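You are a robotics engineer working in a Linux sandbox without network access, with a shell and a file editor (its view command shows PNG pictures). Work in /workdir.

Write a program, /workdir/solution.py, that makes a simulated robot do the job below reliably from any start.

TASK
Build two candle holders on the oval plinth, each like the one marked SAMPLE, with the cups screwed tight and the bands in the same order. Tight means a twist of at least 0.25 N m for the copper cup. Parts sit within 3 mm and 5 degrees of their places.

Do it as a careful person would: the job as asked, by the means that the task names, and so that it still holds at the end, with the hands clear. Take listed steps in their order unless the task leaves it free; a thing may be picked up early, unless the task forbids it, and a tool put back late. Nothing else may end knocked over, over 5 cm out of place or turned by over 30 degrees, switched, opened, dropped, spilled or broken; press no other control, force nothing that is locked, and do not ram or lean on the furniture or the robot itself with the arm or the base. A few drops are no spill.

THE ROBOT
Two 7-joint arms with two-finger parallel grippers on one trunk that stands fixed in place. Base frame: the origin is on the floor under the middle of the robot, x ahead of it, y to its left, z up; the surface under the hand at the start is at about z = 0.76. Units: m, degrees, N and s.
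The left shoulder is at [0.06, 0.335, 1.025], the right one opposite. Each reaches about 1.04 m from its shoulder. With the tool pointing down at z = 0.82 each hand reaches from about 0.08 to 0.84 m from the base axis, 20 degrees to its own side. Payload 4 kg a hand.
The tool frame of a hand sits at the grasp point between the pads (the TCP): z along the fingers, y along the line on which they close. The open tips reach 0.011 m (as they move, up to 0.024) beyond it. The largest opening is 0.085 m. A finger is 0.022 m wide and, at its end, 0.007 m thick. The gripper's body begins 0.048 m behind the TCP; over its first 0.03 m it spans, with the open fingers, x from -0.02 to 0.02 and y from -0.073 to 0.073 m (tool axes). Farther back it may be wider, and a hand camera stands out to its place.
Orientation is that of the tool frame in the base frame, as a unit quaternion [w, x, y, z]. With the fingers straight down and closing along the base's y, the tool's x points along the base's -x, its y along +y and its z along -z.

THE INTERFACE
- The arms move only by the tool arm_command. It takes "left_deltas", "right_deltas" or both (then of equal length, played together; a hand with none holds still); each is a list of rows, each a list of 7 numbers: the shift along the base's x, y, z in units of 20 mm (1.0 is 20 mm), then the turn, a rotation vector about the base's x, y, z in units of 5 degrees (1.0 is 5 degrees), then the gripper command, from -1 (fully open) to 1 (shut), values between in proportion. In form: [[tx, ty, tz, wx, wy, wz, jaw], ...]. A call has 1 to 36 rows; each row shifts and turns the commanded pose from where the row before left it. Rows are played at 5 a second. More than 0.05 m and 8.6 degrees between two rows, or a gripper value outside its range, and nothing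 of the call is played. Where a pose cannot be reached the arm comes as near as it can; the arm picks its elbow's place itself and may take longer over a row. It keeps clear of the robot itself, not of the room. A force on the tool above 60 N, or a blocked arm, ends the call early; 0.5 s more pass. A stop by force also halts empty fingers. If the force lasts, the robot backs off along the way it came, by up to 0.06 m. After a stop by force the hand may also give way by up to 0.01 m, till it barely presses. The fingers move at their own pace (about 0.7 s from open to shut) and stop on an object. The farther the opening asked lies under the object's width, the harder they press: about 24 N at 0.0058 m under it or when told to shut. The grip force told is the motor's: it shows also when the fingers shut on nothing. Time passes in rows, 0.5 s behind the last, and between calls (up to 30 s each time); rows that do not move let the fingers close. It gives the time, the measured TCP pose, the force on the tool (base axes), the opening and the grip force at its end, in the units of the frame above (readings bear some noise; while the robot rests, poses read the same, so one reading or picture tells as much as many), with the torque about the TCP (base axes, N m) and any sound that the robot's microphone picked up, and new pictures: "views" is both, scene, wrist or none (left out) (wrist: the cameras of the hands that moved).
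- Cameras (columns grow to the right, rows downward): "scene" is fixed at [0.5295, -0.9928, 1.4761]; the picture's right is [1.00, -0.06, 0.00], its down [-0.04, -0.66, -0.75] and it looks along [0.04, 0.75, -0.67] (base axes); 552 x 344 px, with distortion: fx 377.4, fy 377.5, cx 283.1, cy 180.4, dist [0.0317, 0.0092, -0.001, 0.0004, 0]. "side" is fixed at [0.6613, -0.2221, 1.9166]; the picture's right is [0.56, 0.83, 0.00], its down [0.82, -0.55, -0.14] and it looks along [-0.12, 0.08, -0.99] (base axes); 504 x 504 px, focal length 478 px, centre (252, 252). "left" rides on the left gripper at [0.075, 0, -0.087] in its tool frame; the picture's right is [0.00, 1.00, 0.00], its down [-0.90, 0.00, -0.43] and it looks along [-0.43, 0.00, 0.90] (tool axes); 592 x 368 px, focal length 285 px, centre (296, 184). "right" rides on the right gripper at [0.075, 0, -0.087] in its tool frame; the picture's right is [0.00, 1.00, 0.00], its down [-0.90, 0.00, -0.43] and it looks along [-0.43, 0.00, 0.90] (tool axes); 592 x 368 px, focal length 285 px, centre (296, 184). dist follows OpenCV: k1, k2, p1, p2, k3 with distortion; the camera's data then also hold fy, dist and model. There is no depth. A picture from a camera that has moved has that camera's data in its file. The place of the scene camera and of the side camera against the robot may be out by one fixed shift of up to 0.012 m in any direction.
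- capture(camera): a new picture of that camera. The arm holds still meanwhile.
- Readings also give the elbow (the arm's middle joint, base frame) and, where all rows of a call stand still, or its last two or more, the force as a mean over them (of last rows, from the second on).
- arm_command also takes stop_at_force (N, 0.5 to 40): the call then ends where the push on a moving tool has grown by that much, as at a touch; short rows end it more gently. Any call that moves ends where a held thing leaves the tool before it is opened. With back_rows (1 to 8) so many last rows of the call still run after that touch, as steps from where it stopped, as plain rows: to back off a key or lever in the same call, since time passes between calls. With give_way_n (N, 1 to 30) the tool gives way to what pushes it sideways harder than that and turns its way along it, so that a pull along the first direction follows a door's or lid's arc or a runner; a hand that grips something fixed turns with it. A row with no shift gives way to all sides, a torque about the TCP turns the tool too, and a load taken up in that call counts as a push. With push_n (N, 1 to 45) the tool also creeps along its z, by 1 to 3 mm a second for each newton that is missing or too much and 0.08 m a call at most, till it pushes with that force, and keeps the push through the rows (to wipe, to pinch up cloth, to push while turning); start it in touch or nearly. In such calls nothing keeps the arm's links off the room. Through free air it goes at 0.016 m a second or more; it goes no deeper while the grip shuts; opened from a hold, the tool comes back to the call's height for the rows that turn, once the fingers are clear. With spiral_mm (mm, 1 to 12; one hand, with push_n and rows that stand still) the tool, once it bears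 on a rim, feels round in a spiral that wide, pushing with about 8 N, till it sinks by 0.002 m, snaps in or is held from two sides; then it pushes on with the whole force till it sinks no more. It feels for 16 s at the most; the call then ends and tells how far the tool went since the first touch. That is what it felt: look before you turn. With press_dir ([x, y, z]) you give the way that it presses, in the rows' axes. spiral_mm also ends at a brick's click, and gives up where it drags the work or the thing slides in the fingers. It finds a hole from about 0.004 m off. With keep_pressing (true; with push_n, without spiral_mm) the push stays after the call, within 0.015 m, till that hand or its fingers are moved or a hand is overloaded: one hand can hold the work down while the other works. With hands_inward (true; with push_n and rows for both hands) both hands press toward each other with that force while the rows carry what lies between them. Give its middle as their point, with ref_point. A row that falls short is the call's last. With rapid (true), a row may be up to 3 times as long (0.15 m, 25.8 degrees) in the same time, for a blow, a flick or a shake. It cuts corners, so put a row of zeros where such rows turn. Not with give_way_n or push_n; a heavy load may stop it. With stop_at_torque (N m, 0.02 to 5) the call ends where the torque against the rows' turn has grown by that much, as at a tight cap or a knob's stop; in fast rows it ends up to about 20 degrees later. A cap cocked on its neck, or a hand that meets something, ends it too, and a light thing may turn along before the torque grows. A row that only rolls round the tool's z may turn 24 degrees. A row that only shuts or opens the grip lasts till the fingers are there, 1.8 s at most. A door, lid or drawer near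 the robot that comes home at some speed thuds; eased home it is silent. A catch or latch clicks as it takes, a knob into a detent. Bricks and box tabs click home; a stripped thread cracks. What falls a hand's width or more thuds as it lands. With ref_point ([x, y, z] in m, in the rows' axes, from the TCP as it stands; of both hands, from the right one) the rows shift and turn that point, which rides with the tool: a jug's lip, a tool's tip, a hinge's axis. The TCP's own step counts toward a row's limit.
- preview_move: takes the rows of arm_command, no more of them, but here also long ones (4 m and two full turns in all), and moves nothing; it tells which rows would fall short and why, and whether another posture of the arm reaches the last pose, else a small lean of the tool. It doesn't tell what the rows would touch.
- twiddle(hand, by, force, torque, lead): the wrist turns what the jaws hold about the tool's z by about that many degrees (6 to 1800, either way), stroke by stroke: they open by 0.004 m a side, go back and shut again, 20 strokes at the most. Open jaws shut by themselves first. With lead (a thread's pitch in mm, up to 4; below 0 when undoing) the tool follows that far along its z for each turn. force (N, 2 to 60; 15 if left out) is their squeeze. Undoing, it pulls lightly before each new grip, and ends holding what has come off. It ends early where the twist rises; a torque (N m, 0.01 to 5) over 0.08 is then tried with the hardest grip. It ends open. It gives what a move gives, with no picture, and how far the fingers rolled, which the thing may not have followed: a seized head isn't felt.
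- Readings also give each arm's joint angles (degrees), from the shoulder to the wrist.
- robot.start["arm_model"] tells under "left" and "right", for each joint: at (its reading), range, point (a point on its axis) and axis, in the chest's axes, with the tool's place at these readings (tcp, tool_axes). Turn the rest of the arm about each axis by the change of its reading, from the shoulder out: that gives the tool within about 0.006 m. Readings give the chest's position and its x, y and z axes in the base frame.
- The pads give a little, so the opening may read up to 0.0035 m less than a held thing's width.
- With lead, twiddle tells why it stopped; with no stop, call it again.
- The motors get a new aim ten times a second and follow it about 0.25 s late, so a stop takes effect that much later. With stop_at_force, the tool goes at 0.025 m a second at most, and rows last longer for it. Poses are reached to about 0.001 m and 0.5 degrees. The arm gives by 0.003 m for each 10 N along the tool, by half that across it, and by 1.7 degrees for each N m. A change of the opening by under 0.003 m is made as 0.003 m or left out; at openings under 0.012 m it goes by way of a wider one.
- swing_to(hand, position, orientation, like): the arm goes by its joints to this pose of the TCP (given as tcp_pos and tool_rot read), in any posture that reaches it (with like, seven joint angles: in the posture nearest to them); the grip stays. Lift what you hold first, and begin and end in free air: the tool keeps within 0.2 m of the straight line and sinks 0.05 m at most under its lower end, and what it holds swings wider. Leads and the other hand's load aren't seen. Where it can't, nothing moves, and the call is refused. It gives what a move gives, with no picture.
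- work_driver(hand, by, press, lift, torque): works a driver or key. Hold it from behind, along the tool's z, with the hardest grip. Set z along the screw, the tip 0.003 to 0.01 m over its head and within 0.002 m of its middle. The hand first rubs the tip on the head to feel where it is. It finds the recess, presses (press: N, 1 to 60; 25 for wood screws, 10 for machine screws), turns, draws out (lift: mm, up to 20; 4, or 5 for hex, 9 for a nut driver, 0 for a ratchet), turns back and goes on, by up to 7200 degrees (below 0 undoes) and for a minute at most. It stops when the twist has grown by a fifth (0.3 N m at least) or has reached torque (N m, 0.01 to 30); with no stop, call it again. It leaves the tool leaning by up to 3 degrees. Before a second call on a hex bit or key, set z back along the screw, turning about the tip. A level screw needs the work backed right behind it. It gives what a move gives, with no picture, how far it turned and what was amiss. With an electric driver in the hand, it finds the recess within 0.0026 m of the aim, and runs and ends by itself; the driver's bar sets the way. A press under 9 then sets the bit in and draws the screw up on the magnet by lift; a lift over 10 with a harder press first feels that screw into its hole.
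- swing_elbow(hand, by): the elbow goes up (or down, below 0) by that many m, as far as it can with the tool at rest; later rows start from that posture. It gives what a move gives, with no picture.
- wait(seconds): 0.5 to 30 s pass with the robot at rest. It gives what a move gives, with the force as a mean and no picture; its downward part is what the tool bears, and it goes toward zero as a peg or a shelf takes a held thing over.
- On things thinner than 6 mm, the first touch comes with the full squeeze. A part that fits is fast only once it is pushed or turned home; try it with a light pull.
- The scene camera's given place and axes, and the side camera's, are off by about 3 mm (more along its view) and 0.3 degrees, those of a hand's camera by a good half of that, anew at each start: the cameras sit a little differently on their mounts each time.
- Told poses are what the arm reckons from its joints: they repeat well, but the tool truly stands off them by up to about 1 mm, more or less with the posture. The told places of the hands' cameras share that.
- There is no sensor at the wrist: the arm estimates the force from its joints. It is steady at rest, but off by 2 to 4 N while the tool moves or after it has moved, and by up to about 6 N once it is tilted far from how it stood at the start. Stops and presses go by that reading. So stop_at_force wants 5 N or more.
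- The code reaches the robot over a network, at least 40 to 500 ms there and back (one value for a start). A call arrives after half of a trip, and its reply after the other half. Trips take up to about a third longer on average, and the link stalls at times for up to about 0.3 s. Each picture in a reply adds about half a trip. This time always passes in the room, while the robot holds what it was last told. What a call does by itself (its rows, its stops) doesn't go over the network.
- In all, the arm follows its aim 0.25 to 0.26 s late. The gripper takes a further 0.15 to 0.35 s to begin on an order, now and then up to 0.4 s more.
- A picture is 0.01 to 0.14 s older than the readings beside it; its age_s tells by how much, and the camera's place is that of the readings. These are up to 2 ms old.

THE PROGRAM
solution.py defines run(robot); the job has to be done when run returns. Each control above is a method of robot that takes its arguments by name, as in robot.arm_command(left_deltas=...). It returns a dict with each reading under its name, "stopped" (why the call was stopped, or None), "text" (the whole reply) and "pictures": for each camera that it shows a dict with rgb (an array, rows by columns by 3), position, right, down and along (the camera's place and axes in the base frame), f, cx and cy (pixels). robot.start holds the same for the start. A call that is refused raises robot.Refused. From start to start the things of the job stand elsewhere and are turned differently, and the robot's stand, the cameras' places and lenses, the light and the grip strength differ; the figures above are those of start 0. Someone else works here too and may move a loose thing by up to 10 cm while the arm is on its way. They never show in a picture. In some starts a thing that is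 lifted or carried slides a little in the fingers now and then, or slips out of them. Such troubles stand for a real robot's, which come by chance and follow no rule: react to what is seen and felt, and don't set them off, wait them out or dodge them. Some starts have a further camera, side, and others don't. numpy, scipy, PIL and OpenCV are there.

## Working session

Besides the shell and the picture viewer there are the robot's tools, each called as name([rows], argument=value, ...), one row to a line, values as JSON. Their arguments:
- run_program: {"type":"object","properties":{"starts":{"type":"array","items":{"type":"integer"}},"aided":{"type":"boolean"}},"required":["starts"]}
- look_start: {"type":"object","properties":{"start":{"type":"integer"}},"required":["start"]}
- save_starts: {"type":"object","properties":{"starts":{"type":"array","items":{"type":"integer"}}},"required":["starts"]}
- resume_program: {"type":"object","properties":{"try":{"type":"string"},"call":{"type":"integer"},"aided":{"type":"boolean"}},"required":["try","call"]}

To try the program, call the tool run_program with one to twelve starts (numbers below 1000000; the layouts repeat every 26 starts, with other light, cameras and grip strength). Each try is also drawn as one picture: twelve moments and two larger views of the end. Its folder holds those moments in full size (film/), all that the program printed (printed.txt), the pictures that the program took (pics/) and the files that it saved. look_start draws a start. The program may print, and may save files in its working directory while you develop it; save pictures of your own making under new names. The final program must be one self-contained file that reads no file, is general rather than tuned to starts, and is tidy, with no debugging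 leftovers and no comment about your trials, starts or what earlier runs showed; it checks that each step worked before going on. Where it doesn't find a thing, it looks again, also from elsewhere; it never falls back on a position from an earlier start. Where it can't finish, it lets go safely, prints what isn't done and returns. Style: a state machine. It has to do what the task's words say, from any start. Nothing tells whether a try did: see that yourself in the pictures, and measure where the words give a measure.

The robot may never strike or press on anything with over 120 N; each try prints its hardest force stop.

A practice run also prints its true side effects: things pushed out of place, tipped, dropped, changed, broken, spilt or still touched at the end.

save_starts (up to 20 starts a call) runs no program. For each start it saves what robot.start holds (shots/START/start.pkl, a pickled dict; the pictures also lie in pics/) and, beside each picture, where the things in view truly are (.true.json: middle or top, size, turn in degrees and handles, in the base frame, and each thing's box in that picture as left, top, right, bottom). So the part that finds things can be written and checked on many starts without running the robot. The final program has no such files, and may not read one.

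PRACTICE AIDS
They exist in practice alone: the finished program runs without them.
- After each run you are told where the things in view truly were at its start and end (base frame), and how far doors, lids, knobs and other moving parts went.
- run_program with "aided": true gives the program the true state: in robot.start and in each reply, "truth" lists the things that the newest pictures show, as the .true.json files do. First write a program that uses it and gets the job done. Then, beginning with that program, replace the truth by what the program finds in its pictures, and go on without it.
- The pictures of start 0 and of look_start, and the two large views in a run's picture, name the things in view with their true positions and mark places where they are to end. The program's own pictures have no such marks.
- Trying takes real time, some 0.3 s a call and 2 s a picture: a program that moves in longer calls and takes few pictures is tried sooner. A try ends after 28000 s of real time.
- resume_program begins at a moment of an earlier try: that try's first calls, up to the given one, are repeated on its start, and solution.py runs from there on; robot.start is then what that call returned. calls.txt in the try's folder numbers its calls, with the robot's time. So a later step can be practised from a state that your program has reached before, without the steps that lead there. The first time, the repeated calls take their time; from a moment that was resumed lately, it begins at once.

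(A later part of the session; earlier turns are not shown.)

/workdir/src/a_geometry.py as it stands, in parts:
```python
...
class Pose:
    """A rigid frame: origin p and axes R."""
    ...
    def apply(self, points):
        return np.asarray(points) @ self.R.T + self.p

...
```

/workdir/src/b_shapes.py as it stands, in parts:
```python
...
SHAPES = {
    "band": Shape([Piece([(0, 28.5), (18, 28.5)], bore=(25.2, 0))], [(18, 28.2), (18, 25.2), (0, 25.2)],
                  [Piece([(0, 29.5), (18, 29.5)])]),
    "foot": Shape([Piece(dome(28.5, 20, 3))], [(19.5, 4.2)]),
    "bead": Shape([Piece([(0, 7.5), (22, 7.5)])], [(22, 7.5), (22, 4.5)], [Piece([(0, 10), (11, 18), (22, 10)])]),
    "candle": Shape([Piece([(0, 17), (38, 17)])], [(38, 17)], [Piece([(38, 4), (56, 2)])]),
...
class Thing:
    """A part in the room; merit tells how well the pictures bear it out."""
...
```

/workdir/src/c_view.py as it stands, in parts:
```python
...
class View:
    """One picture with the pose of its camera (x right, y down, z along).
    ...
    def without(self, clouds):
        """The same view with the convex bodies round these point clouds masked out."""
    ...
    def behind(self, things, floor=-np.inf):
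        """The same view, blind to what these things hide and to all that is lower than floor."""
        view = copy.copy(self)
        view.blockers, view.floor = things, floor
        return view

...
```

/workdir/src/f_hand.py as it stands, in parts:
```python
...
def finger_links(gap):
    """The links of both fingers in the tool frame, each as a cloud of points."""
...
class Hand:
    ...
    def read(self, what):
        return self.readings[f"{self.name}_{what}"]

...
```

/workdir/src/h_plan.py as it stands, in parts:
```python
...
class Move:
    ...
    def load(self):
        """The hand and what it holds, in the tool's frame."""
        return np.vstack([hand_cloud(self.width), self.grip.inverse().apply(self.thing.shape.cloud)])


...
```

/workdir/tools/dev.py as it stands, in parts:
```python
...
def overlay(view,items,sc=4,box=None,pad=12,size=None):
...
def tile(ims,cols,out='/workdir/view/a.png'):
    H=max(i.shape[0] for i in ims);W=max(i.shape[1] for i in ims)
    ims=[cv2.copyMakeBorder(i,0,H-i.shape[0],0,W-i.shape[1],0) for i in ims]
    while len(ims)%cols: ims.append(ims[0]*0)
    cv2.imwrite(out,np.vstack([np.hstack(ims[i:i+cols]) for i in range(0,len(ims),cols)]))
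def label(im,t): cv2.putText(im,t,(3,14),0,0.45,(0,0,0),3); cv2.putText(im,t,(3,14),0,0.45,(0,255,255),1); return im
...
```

run_program(starts=[1,2,13], aided=true)

```text
start 1: the program ran to its end; ended at 171 s after 70 calls; force stops 0; side effects: none; picture: runs/013_start1/film.png
truly, at the start (base frame, m): oval plinth middle [0.64, -0.095, 0.794], turned -90.0 degrees; domed foot middle [0.568, 0.137, 0.77], turned -171.0 degrees; crystal bead middle [0.539, 0.06, 0.771], turned 114.0 degrees; silver rhinestone band middle [0.54, 0.389, 0.769], turned 79.0 degrees; black rhinestone band middle [0.593, 0.273, 0.769], turned 162.0 degrees; pink rhinestone band middle [0.522, -0.044, 0.769], turned 125.0 degrees; silver rhinestone band middle [0.498, 0.253, 0.769], turned 56.0 degrees; pink flameless candle middle [0.715, -0.134, 0.788], turned 170.0 degrees; domed foot middle [0.499, -0.304, 0.77], turned 51.0 degrees; crystal bead middle [0.655, 0.058, 0.771], turned 173.0 degrees; silver rhinestone band middle [0.545, -0.419, 0.769], turned -137.0 degrees; black rhinestone band middle [0.549, -0.151, 0.769], turned 4.0 degrees; pink rhinestone band middle [0.676, -0.271, 0.769], turned -74.0 degrees; silver rhinestone band middle [0.587, -0.247, 0.769], turned 81.0 degrees; pink flameless candle middle [0.593, -0.497, 0.788], turned -4.0 degrees; copper cup middle [0.718, 0.164, 0.787], turned 67.0 degrees
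truly, at the end (base frame, m): oval plinth middle [0.639, -0.095, 0.794], turned -91.0 degrees; domed foot middle [0.64, -0.039, 0.786], turned 173.0 degrees; crystal bead middle [0.639, -0.039, 0.807], turned 100.0 degrees; silver rhinestone band middle [0.54, 0.389, 0.769], turned 79.0 degrees; black rhinestone band middle [0.593, 0.273, 0.769], turned 162.0 degrees; pink rhinestone band middle [0.522, -0.044, 0.769], turned 125.0 degrees; silver rhinestone band middle [0.498, 0.253, 0.769], turned 56.0 degrees; pink flameless candle middle [0.715, -0.134, 0.788], turned 170.0 degrees; domed foot middle [0.639, -0.151, 0.786], turned 63.0 degrees; crystal bead middle [0.638, -0.15, 0.807], turned 176.0 degrees; silver rhinestone band middle [0.545, -0.419, 0.769], turned -137.0 degrees; black rhinestone band middle [0.549, -0.151, 0.769], turned 4.0 degrees; pink rhinestone band middle [0.676, -0.271, 0.769], turned -74.0 degrees; silver rhinestone band middle [0.587, -0.247, 0.769], turned 81.0 degrees; pink flameless candle middle [0.593, -0.497, 0.788], turned -4.0 degrees; copper cup middle [0.718, 0.164, 0.787], turned 67.0 degrees
The sample's bands, from below: ['silver', 'black', 'pink', 'silver']
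Not done: cup on holder 2.
Not done: silver band on holder 2.
Not done: black band on holder 2.
Not done: pink band on holder 2.
Not done: silver band on holder 2.
Not done: cup on holder 1.
Not done: silver band on holder 1.
Not done: black band on holder 1.
Not done: pink band on holder 1.
Not done: silver band on holder 1.
Not done: candle on holder 2.
Not done: candle on holder 1.

start 2: the program ran to its end; ended at 255 s after 89 calls; force stops 0; side effects: none; picture: runs/013_start2/film.png
truly, at the start (base frame, m): oval plinth middle [0.731, -0.137, 0.794], turned -91.0 degrees; domed foot middle [0.709, 0.305, 0.77], turned -87.0 degrees; crystal bead middle [0.624, -0.051, 0.771], turned 164.0 degrees; silver rhinestone band middle [0.544, -0.001, 0.769], turned -133.0 degrees; black rhinestone band middle [0.733, 0.046, 0.769], turned 14.0 degrees; pink rhinestone band middle [0.579, 0.105, 0.769], turned -81.0 degrees; silver rhinestone band middle [0.59, 0.233, 0.769], turned -123.0 degrees; pink flameless candle middle [0.656, 0.046, 0.788], turned -56.0 degrees; domed foot middle [0.545, -0.385, 0.77], turned -88.0 degrees; crystal bead middle [0.602, -0.24, 0.771], turned -172.0 degrees; silver rhinestone band middle [0.748, -0.434, 0.769], turned 45.0 degrees; black rhinestone band middle [0.654, -0.41, 0.769], turned -162.0 degrees; pink rhinestone band middle [0.748, -0.316, 0.769], turned -37.0 degrees; silver rhinestone band middle [0.543, -0.464, 0.769], turned -175.0 degrees; pink flameless candle middle [0.645, -0.303, 0.788], turned 38.0 degrees; copper cup middle [0.756, 0.224, 0.787], turned -4.0 degrees
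truly, at the end (base frame, m): oval plinth middle [0.73, -0.137, 0.794], turned -91.0 degrees; domed foot middle [0.731, -0.082, 0.786], turned -71.0 degrees; crystal bead middle [0.731, -0.082, 0.807], turned 129.0 degrees; silver rhinestone band middle [0.544, -0.001, 0.769], turned -133.0 degrees; black rhinestone band middle [0.733, 0.046, 0.769], turned 14.0 degrees; pink rhinestone band middle [0.579, 0.105, 0.769], turned -81.0 degrees; silver rhinestone band middle [0.59, 0.233, 0.769], turned -123.0 degrees; pink flameless candle middle [0.656, 0.046, 0.788], turned -56.0 degrees; domed foot middle [0.729, -0.193, 0.786], turned -82.0 degrees; crystal bead middle [0.73, -0.193, 0.807], turned -109.0 degrees; silver rhinestone band middle [0.748, -0.434, 0.769], turned 45.0 degrees; black rhinestone band middle [0.654, -0.41, 0.769], turned -162.0 degrees; pink rhinestone band middle [0.748, -0.316, 0.769], turned -37.0 degrees; silver rhinestone band middle [0.543, -0.464, 0.769], turned -175.0 degrees; pink flameless candle middle [0.645, -0.303, 0.788], turned 38.0 degrees; copper cup middle [0.756, 0.224, 0.787], turned -4.0 degrees
The sample's bands, from below: ['silver', 'black', 'pink', 'silver']
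The foot is not where it was.
Not done: cup on holder 1.
Not done: silver band on holder 1.
Not done: black band on holder 1.
Not done: pink band on holder 1.
Not done: silver band on holder 1.
Not done: cup on holder 2.
Not done: silver band on holder 2.
Not done: black band on holder 2.
Not done: pink band on holder 2.
Not done: silver band on holder 2.
Not done: candle on holder 1.
Not done: candle on holder 2.

start 13: the program ran to its end; ended at 222 s after 74 calls; force stops 0; side effects: none; picture: runs/013_start13/film.png
truly, at the start (base frame, m): oval plinth middle [0.614, -0.059, 0.794], turned -87.0 degrees; domed foot middle [0.634, 0.172, 0.77], turned 150.0 degrees; crystal bead middle [0.414, -0.064, 0.771], turned -131.0 degrees; silver rhinestone band middle [0.431, 0.332, 0.769], turned -33.0 degrees; black rhinestone band middle [0.625, 0.311, 0.769], turned -47.0 degrees; pink rhinestone band middle [0.517, 0.222, 0.769], turned -117.0 degrees; silver rhinestone band middle [0.551, 0.432, 0.769], turned 91.0 degrees; pink flameless candle middle [0.526, -0.038, 0.788], turned -62.0 degrees; domed foot middle [0.487, -0.314, 0.77], turned -2.0 degrees; crystal bead middle [0.509, -0.113, 0.771], turned 58.0 degrees; silver rhinestone band middle [0.589, -0.438, 0.769], turned 108.0 degrees; black rhinestone band middle [0.457, -0.187, 0.769], turned -99.0 degrees; pink rhinestone band middle [0.655, -0.212, 0.769], turned -84.0 degrees; silver rhinestone band middle [0.489, -0.449, 0.769], turned -8.0 degrees; pink flameless candle middle [0.636, -0.299, 0.788], turned 65.0 degrees; copper cup middle [0.511, 0.092, 0.787], turned 83.0 degrees
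truly, at the end (base frame, m): oval plinth middle [0.614, -0.059, 0.794], turned -88.0 degrees; domed foot middle [0.611, -0.004, 0.786], turned 134.0 degrees; crystal bead middle [0.612, -0.004, 0.807], turned -113.0 degrees; silver rhinestone band middle [0.431, 0.332, 0.769], turned -33.0 degrees; black rhinestone band middle [0.625, 0.311, 0.769], turned -47.0 degrees; pink rhinestone band middle [0.517, 0.222, 0.769], turned -117.0 degrees; silver rhinestone band middle [0.551, 0.432, 0.769], turned 91.0 degrees; pink flameless candle middle [0.526, -0.038, 0.788], turned -62.0 degrees; domed foot middle [0.616, -0.114, 0.786], turned 2.0 degrees; crystal bead middle [0.616, -0.114, 0.807], turned 55.0 degrees; silver rhinestone band middle [0.589, -0.438, 0.769], turned 108.0 degrees; black rhinestone band middle [0.457, -0.187, 0.769], turned -99.0 degrees; pink rhinestone band middle [0.655, -0.212, 0.769], turned -84.0 degrees; silver rhinestone band middle [0.489, -0.449, 0.769], turned -8.0 degrees; pink flameless candle middle [0.636, -0.299, 0.788], turned 65.0 degrees; copper cup middle [0.511, 0.092, 0.787], turned 83.0 degrees
The sample's bands, from below: ['silver', 'black', 'pink', 'silver']
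Not done: cup on holder 2.
Not done: silver band on holder 2.
Not done: black band on holder 2.
Not done: pink band on holder 2.
Not done: silver band on holder 2.
Not done: cup on holder 1.
Not done: silver band on holder 1.
Not done: black band on holder 1.
Not done: pink band on holder 1.
Not done: silver band on holder 1.
Not done: candle on holder 2.
Not done: candle on holder 1.
```

```bash
cd /workdir && cat >> tools/dev.py <<'E'
def runviews(run):
    L=pickle.load(open(f'/workdir/runs/{run}/log.pkl','rb')); V={}
    files={int(os.path.basename(f)[:3]) if os.path.basename(f)[3]=='_' else int(os.path.basename(f)[:4]):f for f in glob.glob(f'/workdir/runs/{run}/pics/*.png') if 'left' in f or 'right' in f}
    def get(call):
        if call not in V:
            e=[e for e in L if e['what']=='view' and e['call']==call][0]
            P=dict(rgb=cv2.imread(files[call])[:,:,::-1].copy(),f=e['f'],cx=e['cx'],cy=e['cy']); T=Pose(*e['tool'])
            V[call]=View(P,Pose(*e['cam']),e['white']).without([T.apply(c) for c in finger_links(e['gap'])]); V[call].tool=T; V[call].entry=e
        return V[call]
    return L,get
def fitviews(e,get): return [get(c).behind([Thing(k,Pose(p,R)) for k,p,R in e['blockers']],e['floor']) for c in e['calls']]
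E
cat > tools/fits.py <<'E'
# fits.py run [who,who] [kind,kind] [size] [call range]
exec(open('/workdir/tools/dev.py').read())
ims=[]; A=sys.argv+['']*5; size=int(A[4] or 290)
for run in A[1].split(','):
    L,get=runviews(run)
    for e in L:
        if e['what']=='fit' and (not A[2] or e['who'] in A[2].split(',')) and (not A[3] or e['kind'] in A[3].split(',')):
            if A[5] and not int(A[5].split('-')[0])<=e['calls'][0]<=int(A[5].split('-')[1]): continue
            if e['who']=='see_hold' and e['slack'][0]<1 and not A[5]: continue
            v=fitviews(e,get)[0]
            ims.append(label(overlay(v,[(SHAPES[e['kind']],Pose(*e['pose']))],size=size,pad=14),f"{run[-2:]} #{e['calls'][0]} {e['who']} {e['support']:.2f}"))
tile(ims[:36],1740//size); print(len(ims))
E
ls runs/013_start2/pics | head -30 | tr '\n' ' '; head -5 runs/013_start2/calls.txt | cut -c1-200; grep -v "^   #" runs/013_start2/trace.txt | cut -c1-260 | head -70; python3 tools/fits.py 013_start2
```

```text
000_left.json 000_left.png 000_right.json 000_right.png 000_scene.json 000_scene.png 000_side.json 000_side.png 002_left.json 002_left.png 004_left.json 004_left.png 005_left.json 005_left.png 009_right.json 009_right.png 011_right.json 011_right.png 012_right.json 012_right.png 014_right.json 014_right.png 015_right.json 015_right.png 018_right.json 018_right.png 023_left.json 023_left.png 030_left.json 030_left.png 1 1.3 s arm_command
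2 7.7 s arm_command
3 10.6 s arm_command
4 14.9 s arm_command
5 18.0 s arm_command
== survey 
  parts [('foot', [0.544, -0.386], 0.91, ''), ('candle', [0.645, -0.304], 0.91, ''), ('silver band', [0.542, -0.465], 0.88, ''), ('candle', [0.656, 0.046], 0.88, ''), ('silver band', [0.544, -0.001], 0.87, ''), ('pink band', [0.748, -0.318], 0.83, ''), ('silve
== study_sample 
== choose 
  move left foot [0.7095 0.3045 0.7602] -> [ 0.732  -0.0835  0.776 ] tilt 25 rolls 45 0 cost 2.91 None cpu 0.9
== pick ('foot', -1)
   fit pick foot p [0.7092 0.3058 0.7602] moved [-0.3  0.3 -0. ] tilt 0.0 sup 0.85
== line_up ('foot', -1)
   fit see_hold foot p [ 0.6926 -0.059   0.8435] moved [0.3 0.  0.2] tilt 0.4 sup 0.69
   fit see_hold foot p [ 0.6929 -0.0593  0.844 ] moved [ 0.4 -0.2  0.6] tilt 2.8 sup 0.71
   fit see_seat plinth p [ 0.7304 -0.1372  0.759 ] moved [-0.5  0.4  0. ] tilt 0.0 sup 0.85
== put_on ('foot', -1)
== check ('foot', -1)
== choose ('foot', -1)
  move right foot [ 0.5441 -0.3863  0.7599] -> [ 0.7293 -0.1922  0.776 ] tilt 0 rolls -30 0 cost 3.51 None cpu 0.2
== pick ('foot', 1)
   fit pick foot p [ 0.5353 -0.3778  0.7599] moved [ 0.2 -0.5  0. ] tilt 0.0 sup 0.24
== survey ('foot', 1)
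  parts [('candle', [0.645, -0.305], 0.89, ''), ('pink band', [0.748, -0.318], 0.86, ''), ('foot', [0.547, -0.301], 0.84, ''), ('candle', [0.656, 0.046], 0.83, ''), ('silver band', [0.543, -0.466], 0.82, ''), ('pink band', [0.579, 0.105], 0.78, ''), ('silver b
== choose ('foot', 1)
  move right foot [ 0.5469 -0.3015  0.7602] -> [ 0.7295 -0.1936  0.776 ] tilt 0 rolls 0 0 cost 2.07 None cpu 0.2
== pick ('foot', 1)
   fit pick foot p [ 0.5465 -0.3003  0.76  ] moved [-0.4  0.2 -0.1] tilt 0.0 sup 0.82
== line_up ('foot', 1)
   fit see_hold foot p [ 0.6853 -0.2024  0.8437] moved [ 0.3 -0.  -0.1] tilt 0.3 sup 0.50
   fit see_hold foot p [ 0.6856 -0.2024  0.8462] moved [1.9 0.2 1.4] tilt 4.3 sup 0.79
   fit see_seat plinth p [ 0.7307 -0.138   0.7581] moved [ 0.1  0.6 -0.6] tilt 0.0 sup 0.86
== put_on ('foot', 1)
== check ('foot', 1)
== choose ('foot', 1)
  move right bead [ 0.6246 -0.0518  0.7597] -> [ 0.7318 -0.083   0.796 ] tilt 15 rolls 30 0 cost 0.41 None cpu 0.2
== pick ('bead', -1)
   fit pick bead p [ 0.6248 -0.0518  0.7596] moved [ 0.2 -0.1 -0.1] tilt 0.0 sup 0.85
== line_up ('bead', -1)
   fit see_hold bead p [ 0.6893 -0.0988  0.8434] moved [-0.4 -0.  -0.1] tilt 0.3 sup 0.87
   fit see_hold bead p [ 0.6799 -0.1024  0.8395] moved [-0.2  0.  -0.7] tilt 20.8 sup 0.80
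   fit see_seat plinth p [ 0.7306 -0.138   0.7585] moved [-0.   0.   0.3] tilt 0.0 sup 0.91
== put_on ('bead', -1)
== check ('bead', -1)
== choose ('bead', -1)
  move right bead [ 0.6026 -0.2411  0.7593] -> [ 0.7292 -0.193   0.796 ] tilt 15 rolls -60 0 cost 0.45 None cpu 0.1
== pick ('bead', 1)
   fit pick bead p [ 0.602  -0.24    0.7592] moved [ 0.5  0.2 -0.1] tilt 0.0 sup 0.86
== line_up ('bead', 1)
   fit see_hold bead p [ 0.6842 -0.2017  0.8436] moved [-0.7  0.4 -0. ] tilt 0.3 sup 0.88
   fit see_hold bead p [ 0.6739 -0.204   0.8387] moved [-0.2  0.2 -0.8] tilt 20.8 sup 0.78
   fit see_seat plinth p [ 0.7306 -0.1383  0.7582] moved [-0.  -0.3 -0.2] tilt 0.0 sup 0.92
== put_on ('bead', 1)
== check ('bead', 1)
== stop ('bead', 1)Traceback (most recent call last):
  File "/workdir/tools/fits.py", line 10, in <module>
    v=fitviews(e,get)[0]
      ~~~~~~~~^^^^^^^
  File "<string>", line 52, in fitviews
  File "<string>", line 48, in get
KeyError: 16
```

View /workdir/view/a.png

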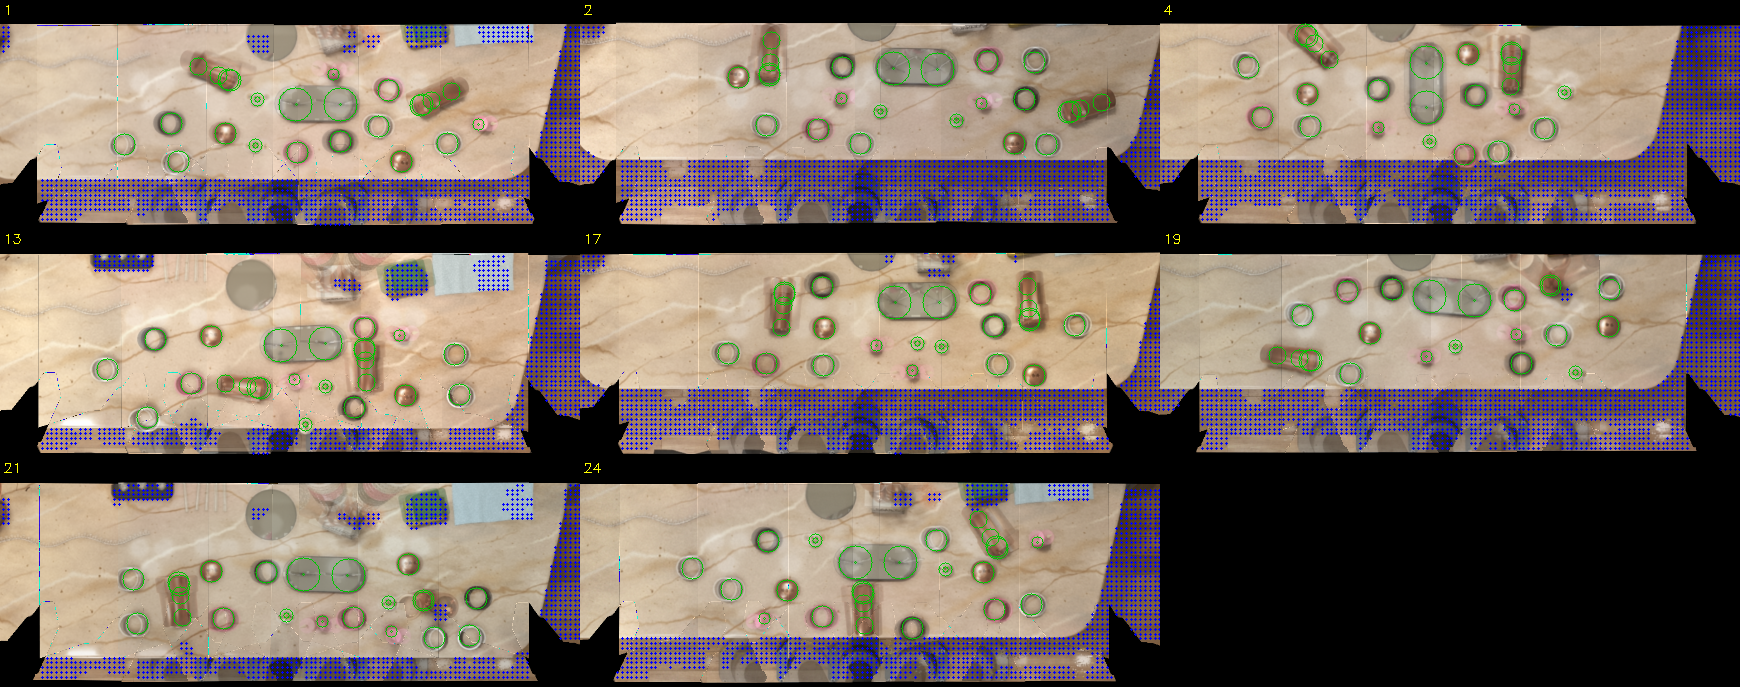

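```bash
cd /workdir && ls && wc -l src/*.py tools/*.py
```

```text
exp1.py
exp2.py
exp3.py
exp4.py
exp5.py
exp6.py
pics
runs
shots
solution.py
src
start0
tools
view
   85 src/a_geometry.py
  115 src/b_shapes.py
  139 src/c_view.py
   31 src/d_calibrate.py
  215 src/e_scan.py
  166 src/f_hand.py
   50 src/g_room.py
  143 src/h_plan.py
  366 src/i_job.py
    6 tools/build.py
   13 tools/camchk.py
   52 tools/dev.py
   61 tools/devlog.py
   53 tools/explib.py
   12 tools/fits.py
   16 tools/grid.py
    6 tools/layouts.py
   15 tools/mont.py
   14 tools/sheet.py
   13 tools/summ.py
 1571 total
```

```bash
cd /workdir && cat src/a_geometry.py src/b_shapes.py src/c_view.py
```

```text
import copy

import cv2
import numpy as np
from scipy import ndimage
from scipy.spatial.transform import Rotation

X, Y, Z = np.eye(3)
TABLE = 0.76


# ---------------------------------------------------------------- geometry

def turn(axis, degrees):
    return Rotation.from_rotvec(np.asarray(axis, float) * degrees, degrees=True).as_matrix()


def unit(v):
    return v / np.maximum(np.linalg.norm(v, axis=-1, keepdims=True), 1e-12)


def heading(v):
    return float(np.degrees(np.arctan2(v[1], v[0])))


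def level(degrees):
    """The level unit vector with this heading."""
    return np.array([np.cos(np.radians(degrees)), np.sin(np.radians(degrees)), 0])


def apart(a, b):
    """Distance between two points, seen from above."""
    return float(np.hypot(a[0] - b[0], a[1] - b[1]))


def angle(a, b):
    return float(np.degrees(np.arccos(np.clip(unit(a) @ unit(b), -1, 1))))


def swing(a, b):
    """The smallest rotation that takes direction a to direction b."""
    axis = np.cross(a, b)
    return turn(unit(axis) if np.linalg.norm(axis) > 1e-9 else X, angle(a, b))


def lattice(reach, n, dimensions):
    """Points on a grid of n a side in the first axes, around zero."""
    axes = [np.linspace(-reach, reach, n)] * dimensions + [[0.0]] * (3 - dimensions)
    return np.stack(np.meshgrid(*axes), -1).reshape(-1, 3)


def circle(z, radius, n=24):
    """Points round the z axis; mm in, m out."""
    a = (np.arange(n) + 0.5) * 2 * np.pi / n
    return np.column_stack([radius * np.cos(a), radius * np.sin(a), np.full(n, z)]) / 1000


def ramp(value, zero, one):
    return np.clip((value - zero) / (one - zero), 0, 1)


class Pose:
    """A rigid frame: origin p and axes R."""

    def __init__(self, p=(0, 0, 0), R=np.eye(3)):
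        self.p, self.R = np.array(p, float), np.array(R, float)

    def __mul__(self, other):
        return Pose(self.p + self.R @ other.p, self.R @ other.R)

    def inverse(self):
        return Pose(-self.R.T @ self.p, self.R.T)

    def apply(self, points):
        return np.asarray(points) @ self.R.T + self.p

    def shifted(self, by):
        return Pose(self.p + by, self.R)

    def turned(self, R, pivot):
        return Pose(pivot + R @ (self.p - pivot), R @ self.R)

    @property
    def axis(self):
        return self.R[:, 2]


# ---------------------------------------------------------------- shapes of the parts (mm)

class Piece:
    """A convex turned body: a profile of (z, radius), a bore (radius, from z), a stretch and a place along x."""

    def __init__(self, profile, bore=(0, 0), stretch=0.0, x=0.0):
        self.z, self.r = np.array(profile, float).T / 1000
        self.bore, self.stretch, self.x = np.array(bore) / 1000, stretch / 1000, x / 1000
        self.cloud = np.vstack([self.ring(z, r) for z, r in profile])

    def ring(self, z, radius):
        points = circle(z, radius, 48)
        return points + (self.x + self.stretch * np.sign(points[:, :1])) * X

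    def contains(self, points, skin):
        z = points[..., 2]
        rho = np.hypot(np.maximum(np.abs(points[..., 0] - self.x) - self.stretch, 0), points[..., 1])
        solid = (z > self.z[0] + skin) & (z < self.z[-1] - skin) & (rho < np.interp(z, self.z, self.r) - skin)
        return solid & ~((rho < self.bore[0] + skin) & (z > self.bore[1] - skin)) if self.bore[0] else solid


class Shape:
    """A part as pieces and sharp rims (z, radius) of its first piece; the origin is the middle of its underside.

    Extras take up room but have no edges that a picture can be trusted to show.
    """

    RAY = np.concatenate([np.arange(1, 21) * 0.002, 0.04 + np.arange(1, 31) * 0.005])

    def __init__(self, pieces, rims, extras=()):
        self.pieces, self.solids = pieces, [*pieces, *extras]
        self.rims = [pieces[0].ring(z, r) for z, r in rims]
        self.cloud = np.vstack([piece.cloud for piece in self.solids])
        self.height = max(piece.z[-1] for piece in pieces)
        self.radius = self.cloud[:, 1].max()

    def outline(self, view, pose):
        """Visible points on the silhouette and the rims, and their normals in the picture."""
        loops = [pose.apply(rim) for rim in self.rims]
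        for piece in self.pieces:
            cloud = pose.apply(piece.cloud)
            loops.append(cloud[cv2.convexHull(view.project(cloud).astype(np.float32), returnPoints=False)[:, 0]])
        points, normals = [], []
        for loop in loops:
            loop = np.vstack([loop, loop[:1]])
            steps = np.diff(view.project(loop), axis=0)
            run = np.concatenate([[0], np.cumsum(np.linalg.norm(steps, axis=1))])
            at = np.linspace(0, run[-1], int(np.clip(run[-1] / 3, 12, 160)), endpoint=False)
            points.append(np.column_stack([np.interp(at, run, loop[:, k]) for k in range(3)]))
            way = steps[np.clip(np.searchsorted(run, at, "right") - 1, 0, len(steps) - 1)]
            normals.append(unit(way[:, ::-1] * [1, -1]))
        points, normals = np.vstack(points), np.vstack(normals)
        seen = view.shows(points) & ~self.hides(pose, points, view.pose.p, 0.0003)
        return points[seen], normals[seen]

    def hides(self, pose, points, eye, skin):
        """Which of the points the shape, at this pose and less a skin, hides from the eye."""
        rays = pose.inverse().apply(points[:, None] + unit(eye - points)[:, None] * self.RAY[:, None])
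        return np.any([piece.contains(rays, skin).any(axis=1) for piece in self.pieces], axis=0)


def dome(radius, height, skirt):
    a = np.radians(np.linspace(0, 80, 9))
    return [(0, radius)] + list(zip(skirt + (height - skirt) * np.sin(a) / np.sin(a[-1]), radius * np.cos(a)))


def rod(x):
    return Piece([(16, 3), (67, 3)], x=x)


SHAPES = {
    "band": Shape([Piece([(0, 28.5), (18, 28.5)], bore=(25.2, 0))], [(18, 28.2), (18, 25.2), (0, 25.2)],
                  [Piece([(0, 29.5), (18, 29.5)])]),
    "foot": Shape([Piece(dome(28.5, 20, 3))], [(19.5, 4.2)]),
    "bead": Shape([Piece([(0, 7.5), (22, 7.5)])], [(22, 7.5), (22, 4.5)], [Piece([(0, 10), (11, 18), (22, 10)])]),
    "candle": Shape([Piece([(0, 17), (38, 17)])], [(38, 17)], [Piece([(38, 4), (56, 2)])]),
    "cup": Shape([Piece([(34, 24), (113, 24)]), Piece([(0, 24.5), (4, 28.3), (34, 28.3)])],
                 [(113, 24), (113, 19), (34, 28.3), (34, 24), (0, 24.5)]),
    "plinth": Shape([Piece([(0, 43), (16, 43)], stretch=56), rod(-55), rod(55)], [(16, 43)]),
    "sample": Shape([Piece([(0, 28.3), (106, 28.3)]), Piece([(113, 17), (131, 17)])], [(34, 28.3), (131, 17)],
                    [Piece([(-100, 50), (-42, 50)]), Piece([(0, 30), (113, 30)]), Piece([(131, 4), (150, 4)])]),
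}


class Thing:
    """A part in the room; merit tells how well the pictures bear it out."""

    def __init__(self, kind, pose, colour=None, merit=0.0):
        self.kind, self.pose, self.colour, self.merit = kind, pose, colour, merit
        self.shape = SHAPES[kind]

    @property
    def middle(self):
        return self.pose.apply(Z * self.shape.height / 2)

    @property
    def upright(self):
        return angle(self.pose.axis, Z) < 20

    @property
    def name(self):
        return f"{self.colour} band" if self.colour else self.kind

    def prisms(self):
        """The room that it takes up, as rows of: both ends of a level line, a radius round it and a top."""
        rows = []
        for piece in self.shape.solids:
            radius = piece.r.max()
            inset = 0 if self.upright else min(radius / 2, np.ptp(piece.z) / 2)
            a = self.pose.apply([piece.x - piece.stretch, 0, piece.z[0] + inset])
            b = self.pose.apply([piece.x + piece.stretch, 0, piece.z[-1] - inset])
            rows.append([*a[:2], *b[:2], radius, self.pose.apply(piece.cloud)[:, 2].max()])
        return rows


# ---------------------------------------------------------------- pictures and edge fitting

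EDGE = 0.025


class View:
    """One picture with the pose of its camera (x right, y down, z along).

    Colours are told against white, the table's colour in this camera.
    """

    def __init__(self, picture, pose, white=(1, 1, 1)):
        self.pose, self.f = pose, picture["f"]
        self.centre = np.array([picture["cx"], picture["cy"]]) - 0.5
        self.rgb = cv2.GaussianBlur(picture["rgb"].astype(np.float32), (0, 0), 0.7)
        self.tone = np.log(self.rgb + 60)
        self.slopes = [cv2.Sobel(self.tone, cv2.CV_32F, *d, scale=1 / 8) for d in ((1, 0), (0, 1))]
        tint = np.log((self.rgb + 10) / (np.float32(white) + 10))
        red, yellow = tint[..., 0] - tint[..., 1], tint[..., 1] - tint[..., 2]
        light = tint.mean(axis=2)
        self.maps = {
            "light": light,
            "pink": ramp(red - yellow, 0.15, 0.28) * ramp(-yellow, 0.05, 0.13),
            "copper": ramp(red, 0.07, 0.14) * ramp(yellow, -0.04, 0.02),
            "brass": ramp(yellow - red, 0.05, 0.13) * ramp(yellow, 0.03, 0.1),
            "strange": ramp(np.hypot(red, yellow), 0.07, 0.12) * ramp(light, 0.15, 0.05),
            "dark": ramp(light, -0.15, -0.25),
        }
        self.clear = np.zeros(self.rgb.shape[:2], np.uint8)
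        self.clear[3:-3, 3:-3] = 1
        self.blockers, self.floor = [], -np.inf

    def without(self, clouds):
        """The same view with the convex bodies round these point clouds masked out."""
        view = copy.copy(self)
        view.clear = self.clear.copy()
        for cloud in clouds:
            corners = cv2.convexHull(np.round(self.project(cloud)).astype(np.int32))
            cv2.fillConvexPoly(view.clear, corners, 0)
            cv2.polylines(view.clear, [corners], True, 0, 5)
        return view

    def behind(self, things, floor=-np.inf):
        """The same view, blind to what these things hide and to all that is lower than floor."""
        view = copy.copy(self)
        view.blockers, view.floor = things, floor
        return view

    def project(self, points):
        q = (points - self.pose.p) @ self.pose.R
        return np.clip(q[..., :2] / np.maximum(q[..., 2:], 0.01) * self.f + self.centre, -9999, 9999)

    @staticmethod
    def sample(image, uv):
        if uv.size == 0:
            return np.zeros(uv.shape[:-1] + image.shape[2:], image.dtype)
        grid = uv.reshape(-1, uv.shape[-2], 2).astype(np.float32)
        return cv2.remap(image, grid, None, cv2.INTER_LINEAR).reshape(uv.shape[:-1] + image.shape[2:])

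    def shows(self, points):
        seen = (self.sample(self.clear, self.project(points)) > 0) & (points[:, 2] > self.floor)
        for thing in self.blockers:
            seen[seen] = ~thing.shape.hides(thing.pose, points[seen], self.pose.p, -0.001)
        return seen

    def colour(self, name, points):
        return self.sample(self.maps[name], self.project(points))

    def edges(self, uv, normals):
        """Strength of the edges at these pixels, as far as they run square to the normals."""
        du, dv = (self.sample(slope, uv) for slope in self.slopes)
        nu, nv = normals[..., :1], normals[..., 1:]
        across, along = (np.linalg.norm(s, axis=-1) for s in (du * nu + dv * nv, dv * nu - du * nv))
        return np.maximum(across - 0.7 * along, 0)

    def nearest_edges(self, points, normals, reach):
        """Offset to the likeliest edge within reach (pixels) of each point, and how far to trust it."""
        offsets = np.arange(-reach - 0.5, reach + 0.75, 0.5)
        strength = self.edges(self.project(points)[:, None] + normals[:, None] * offsets[:, None], normals[:, None])
        before, here, after = strength[:, :-2], strength[:, 1:-1], strength[:, 2:]
        trust = here / (here + EDGE) * ((here >= before) & (here > after))
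        best = np.argmax(trust * np.exp(-0.5 * (offsets[1:-1] / (0.7 * reach)) ** 2), axis=1)
        a, b, c, trust = (m[np.arange(len(points)), best] for m in (before, here, after, trust))
        return offsets[1:-1][best] + np.clip(0.25 * (a - c) / np.minimum(a - 2 * b + c, -1e-9), -0.5, 0.5), trust

    def jacobian(self, points, normals, pivot):
        """Pixels along the normals for each metre of shift and radian of turn about the pivot."""
        q = (points - self.pose.p) @ self.pose.R
        pull = np.column_stack([normals, -(normals * q[:, :2]).sum(axis=1) / q[:, 2]]) * self.f / q[:, 2:]
        pull = pull @ self.pose.R.T
        return np.hstack([pull, np.cross(points - pivot, pull)])


def search(shape, views, poses, shifts):
    """Of these poses, each with each shift, the one whose outline lies best on edges."""
    scores = np.zeros((len(poses), len(shifts)))
    for score, pose in zip(scores, poses):
        count = 20
        for view in views:
            points, normals = shape.outline(view, pose)
            strength = view.edges(view.project(points + shifts[:, None]), normals)
            score += (strength / (strength + 2 * EDGE)).sum(axis=1)
            count += len(points)
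        score /= count
    which, shift = np.unravel_index(np.argmax(scores), scores.shape)
    return poses[which].shifted(shifts[shift])


def fit(shape, views, pose, slack, reaches=(3, 2, 2, 2)):
    """Move the pose till the shape's outline lies on edges.

    slack is how far it may plausibly go along its own x, y, z (mm) and about them (degrees).
    Returns the pose and the share of the outline that edges bear out.
    """
    freedom = np.kron(np.diag([0.001, np.pi / 180]), pose.R) * slack
    moved, support = np.zeros(6), 0.0
    for reach in reaches:
        pivot = pose.apply(Z * shape.height / 2)
        rows, gaps, trusts = [], [], []
        for view in views:
            points, normals = shape.outline(view, pose)
            gap, trust = view.nearest_edges(points, normals, reach)
            rows.append(view.jacobian(points, normals, pivot) @ freedom)
            gaps.append(gap)
            trusts.append(trust)
        rows, gaps, trusts = np.vstack(rows), np.concatenate(gaps), np.concatenate(trusts)
        if len(gaps) < 12:
            return pose, 0.0
        step = np.zeros(6)
        for scale in (reach, 0.5 * reach, 0.3 * reach, 0.3 * reach):
            weights = trusts ** 2 / (1 + ((gaps - rows @ step) / scale) ** 2) ** 2
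            step = np.linalg.solve(rows.T @ (rows * weights[:, None]) + np.eye(6), rows.T @ (weights * gaps) - moved)
        moved += step
        support = float(np.mean(np.minimum(2 * trusts, 1) ** 2 * np.exp(-0.5 * (gaps - rows @ step) ** 2)))
        shift, spin = np.split(freedom @ step, 2)
        pose = pose.turned(Rotation.from_rotvec(spin).as_matrix(), pivot).shifted(shift)
    return pose, support
```

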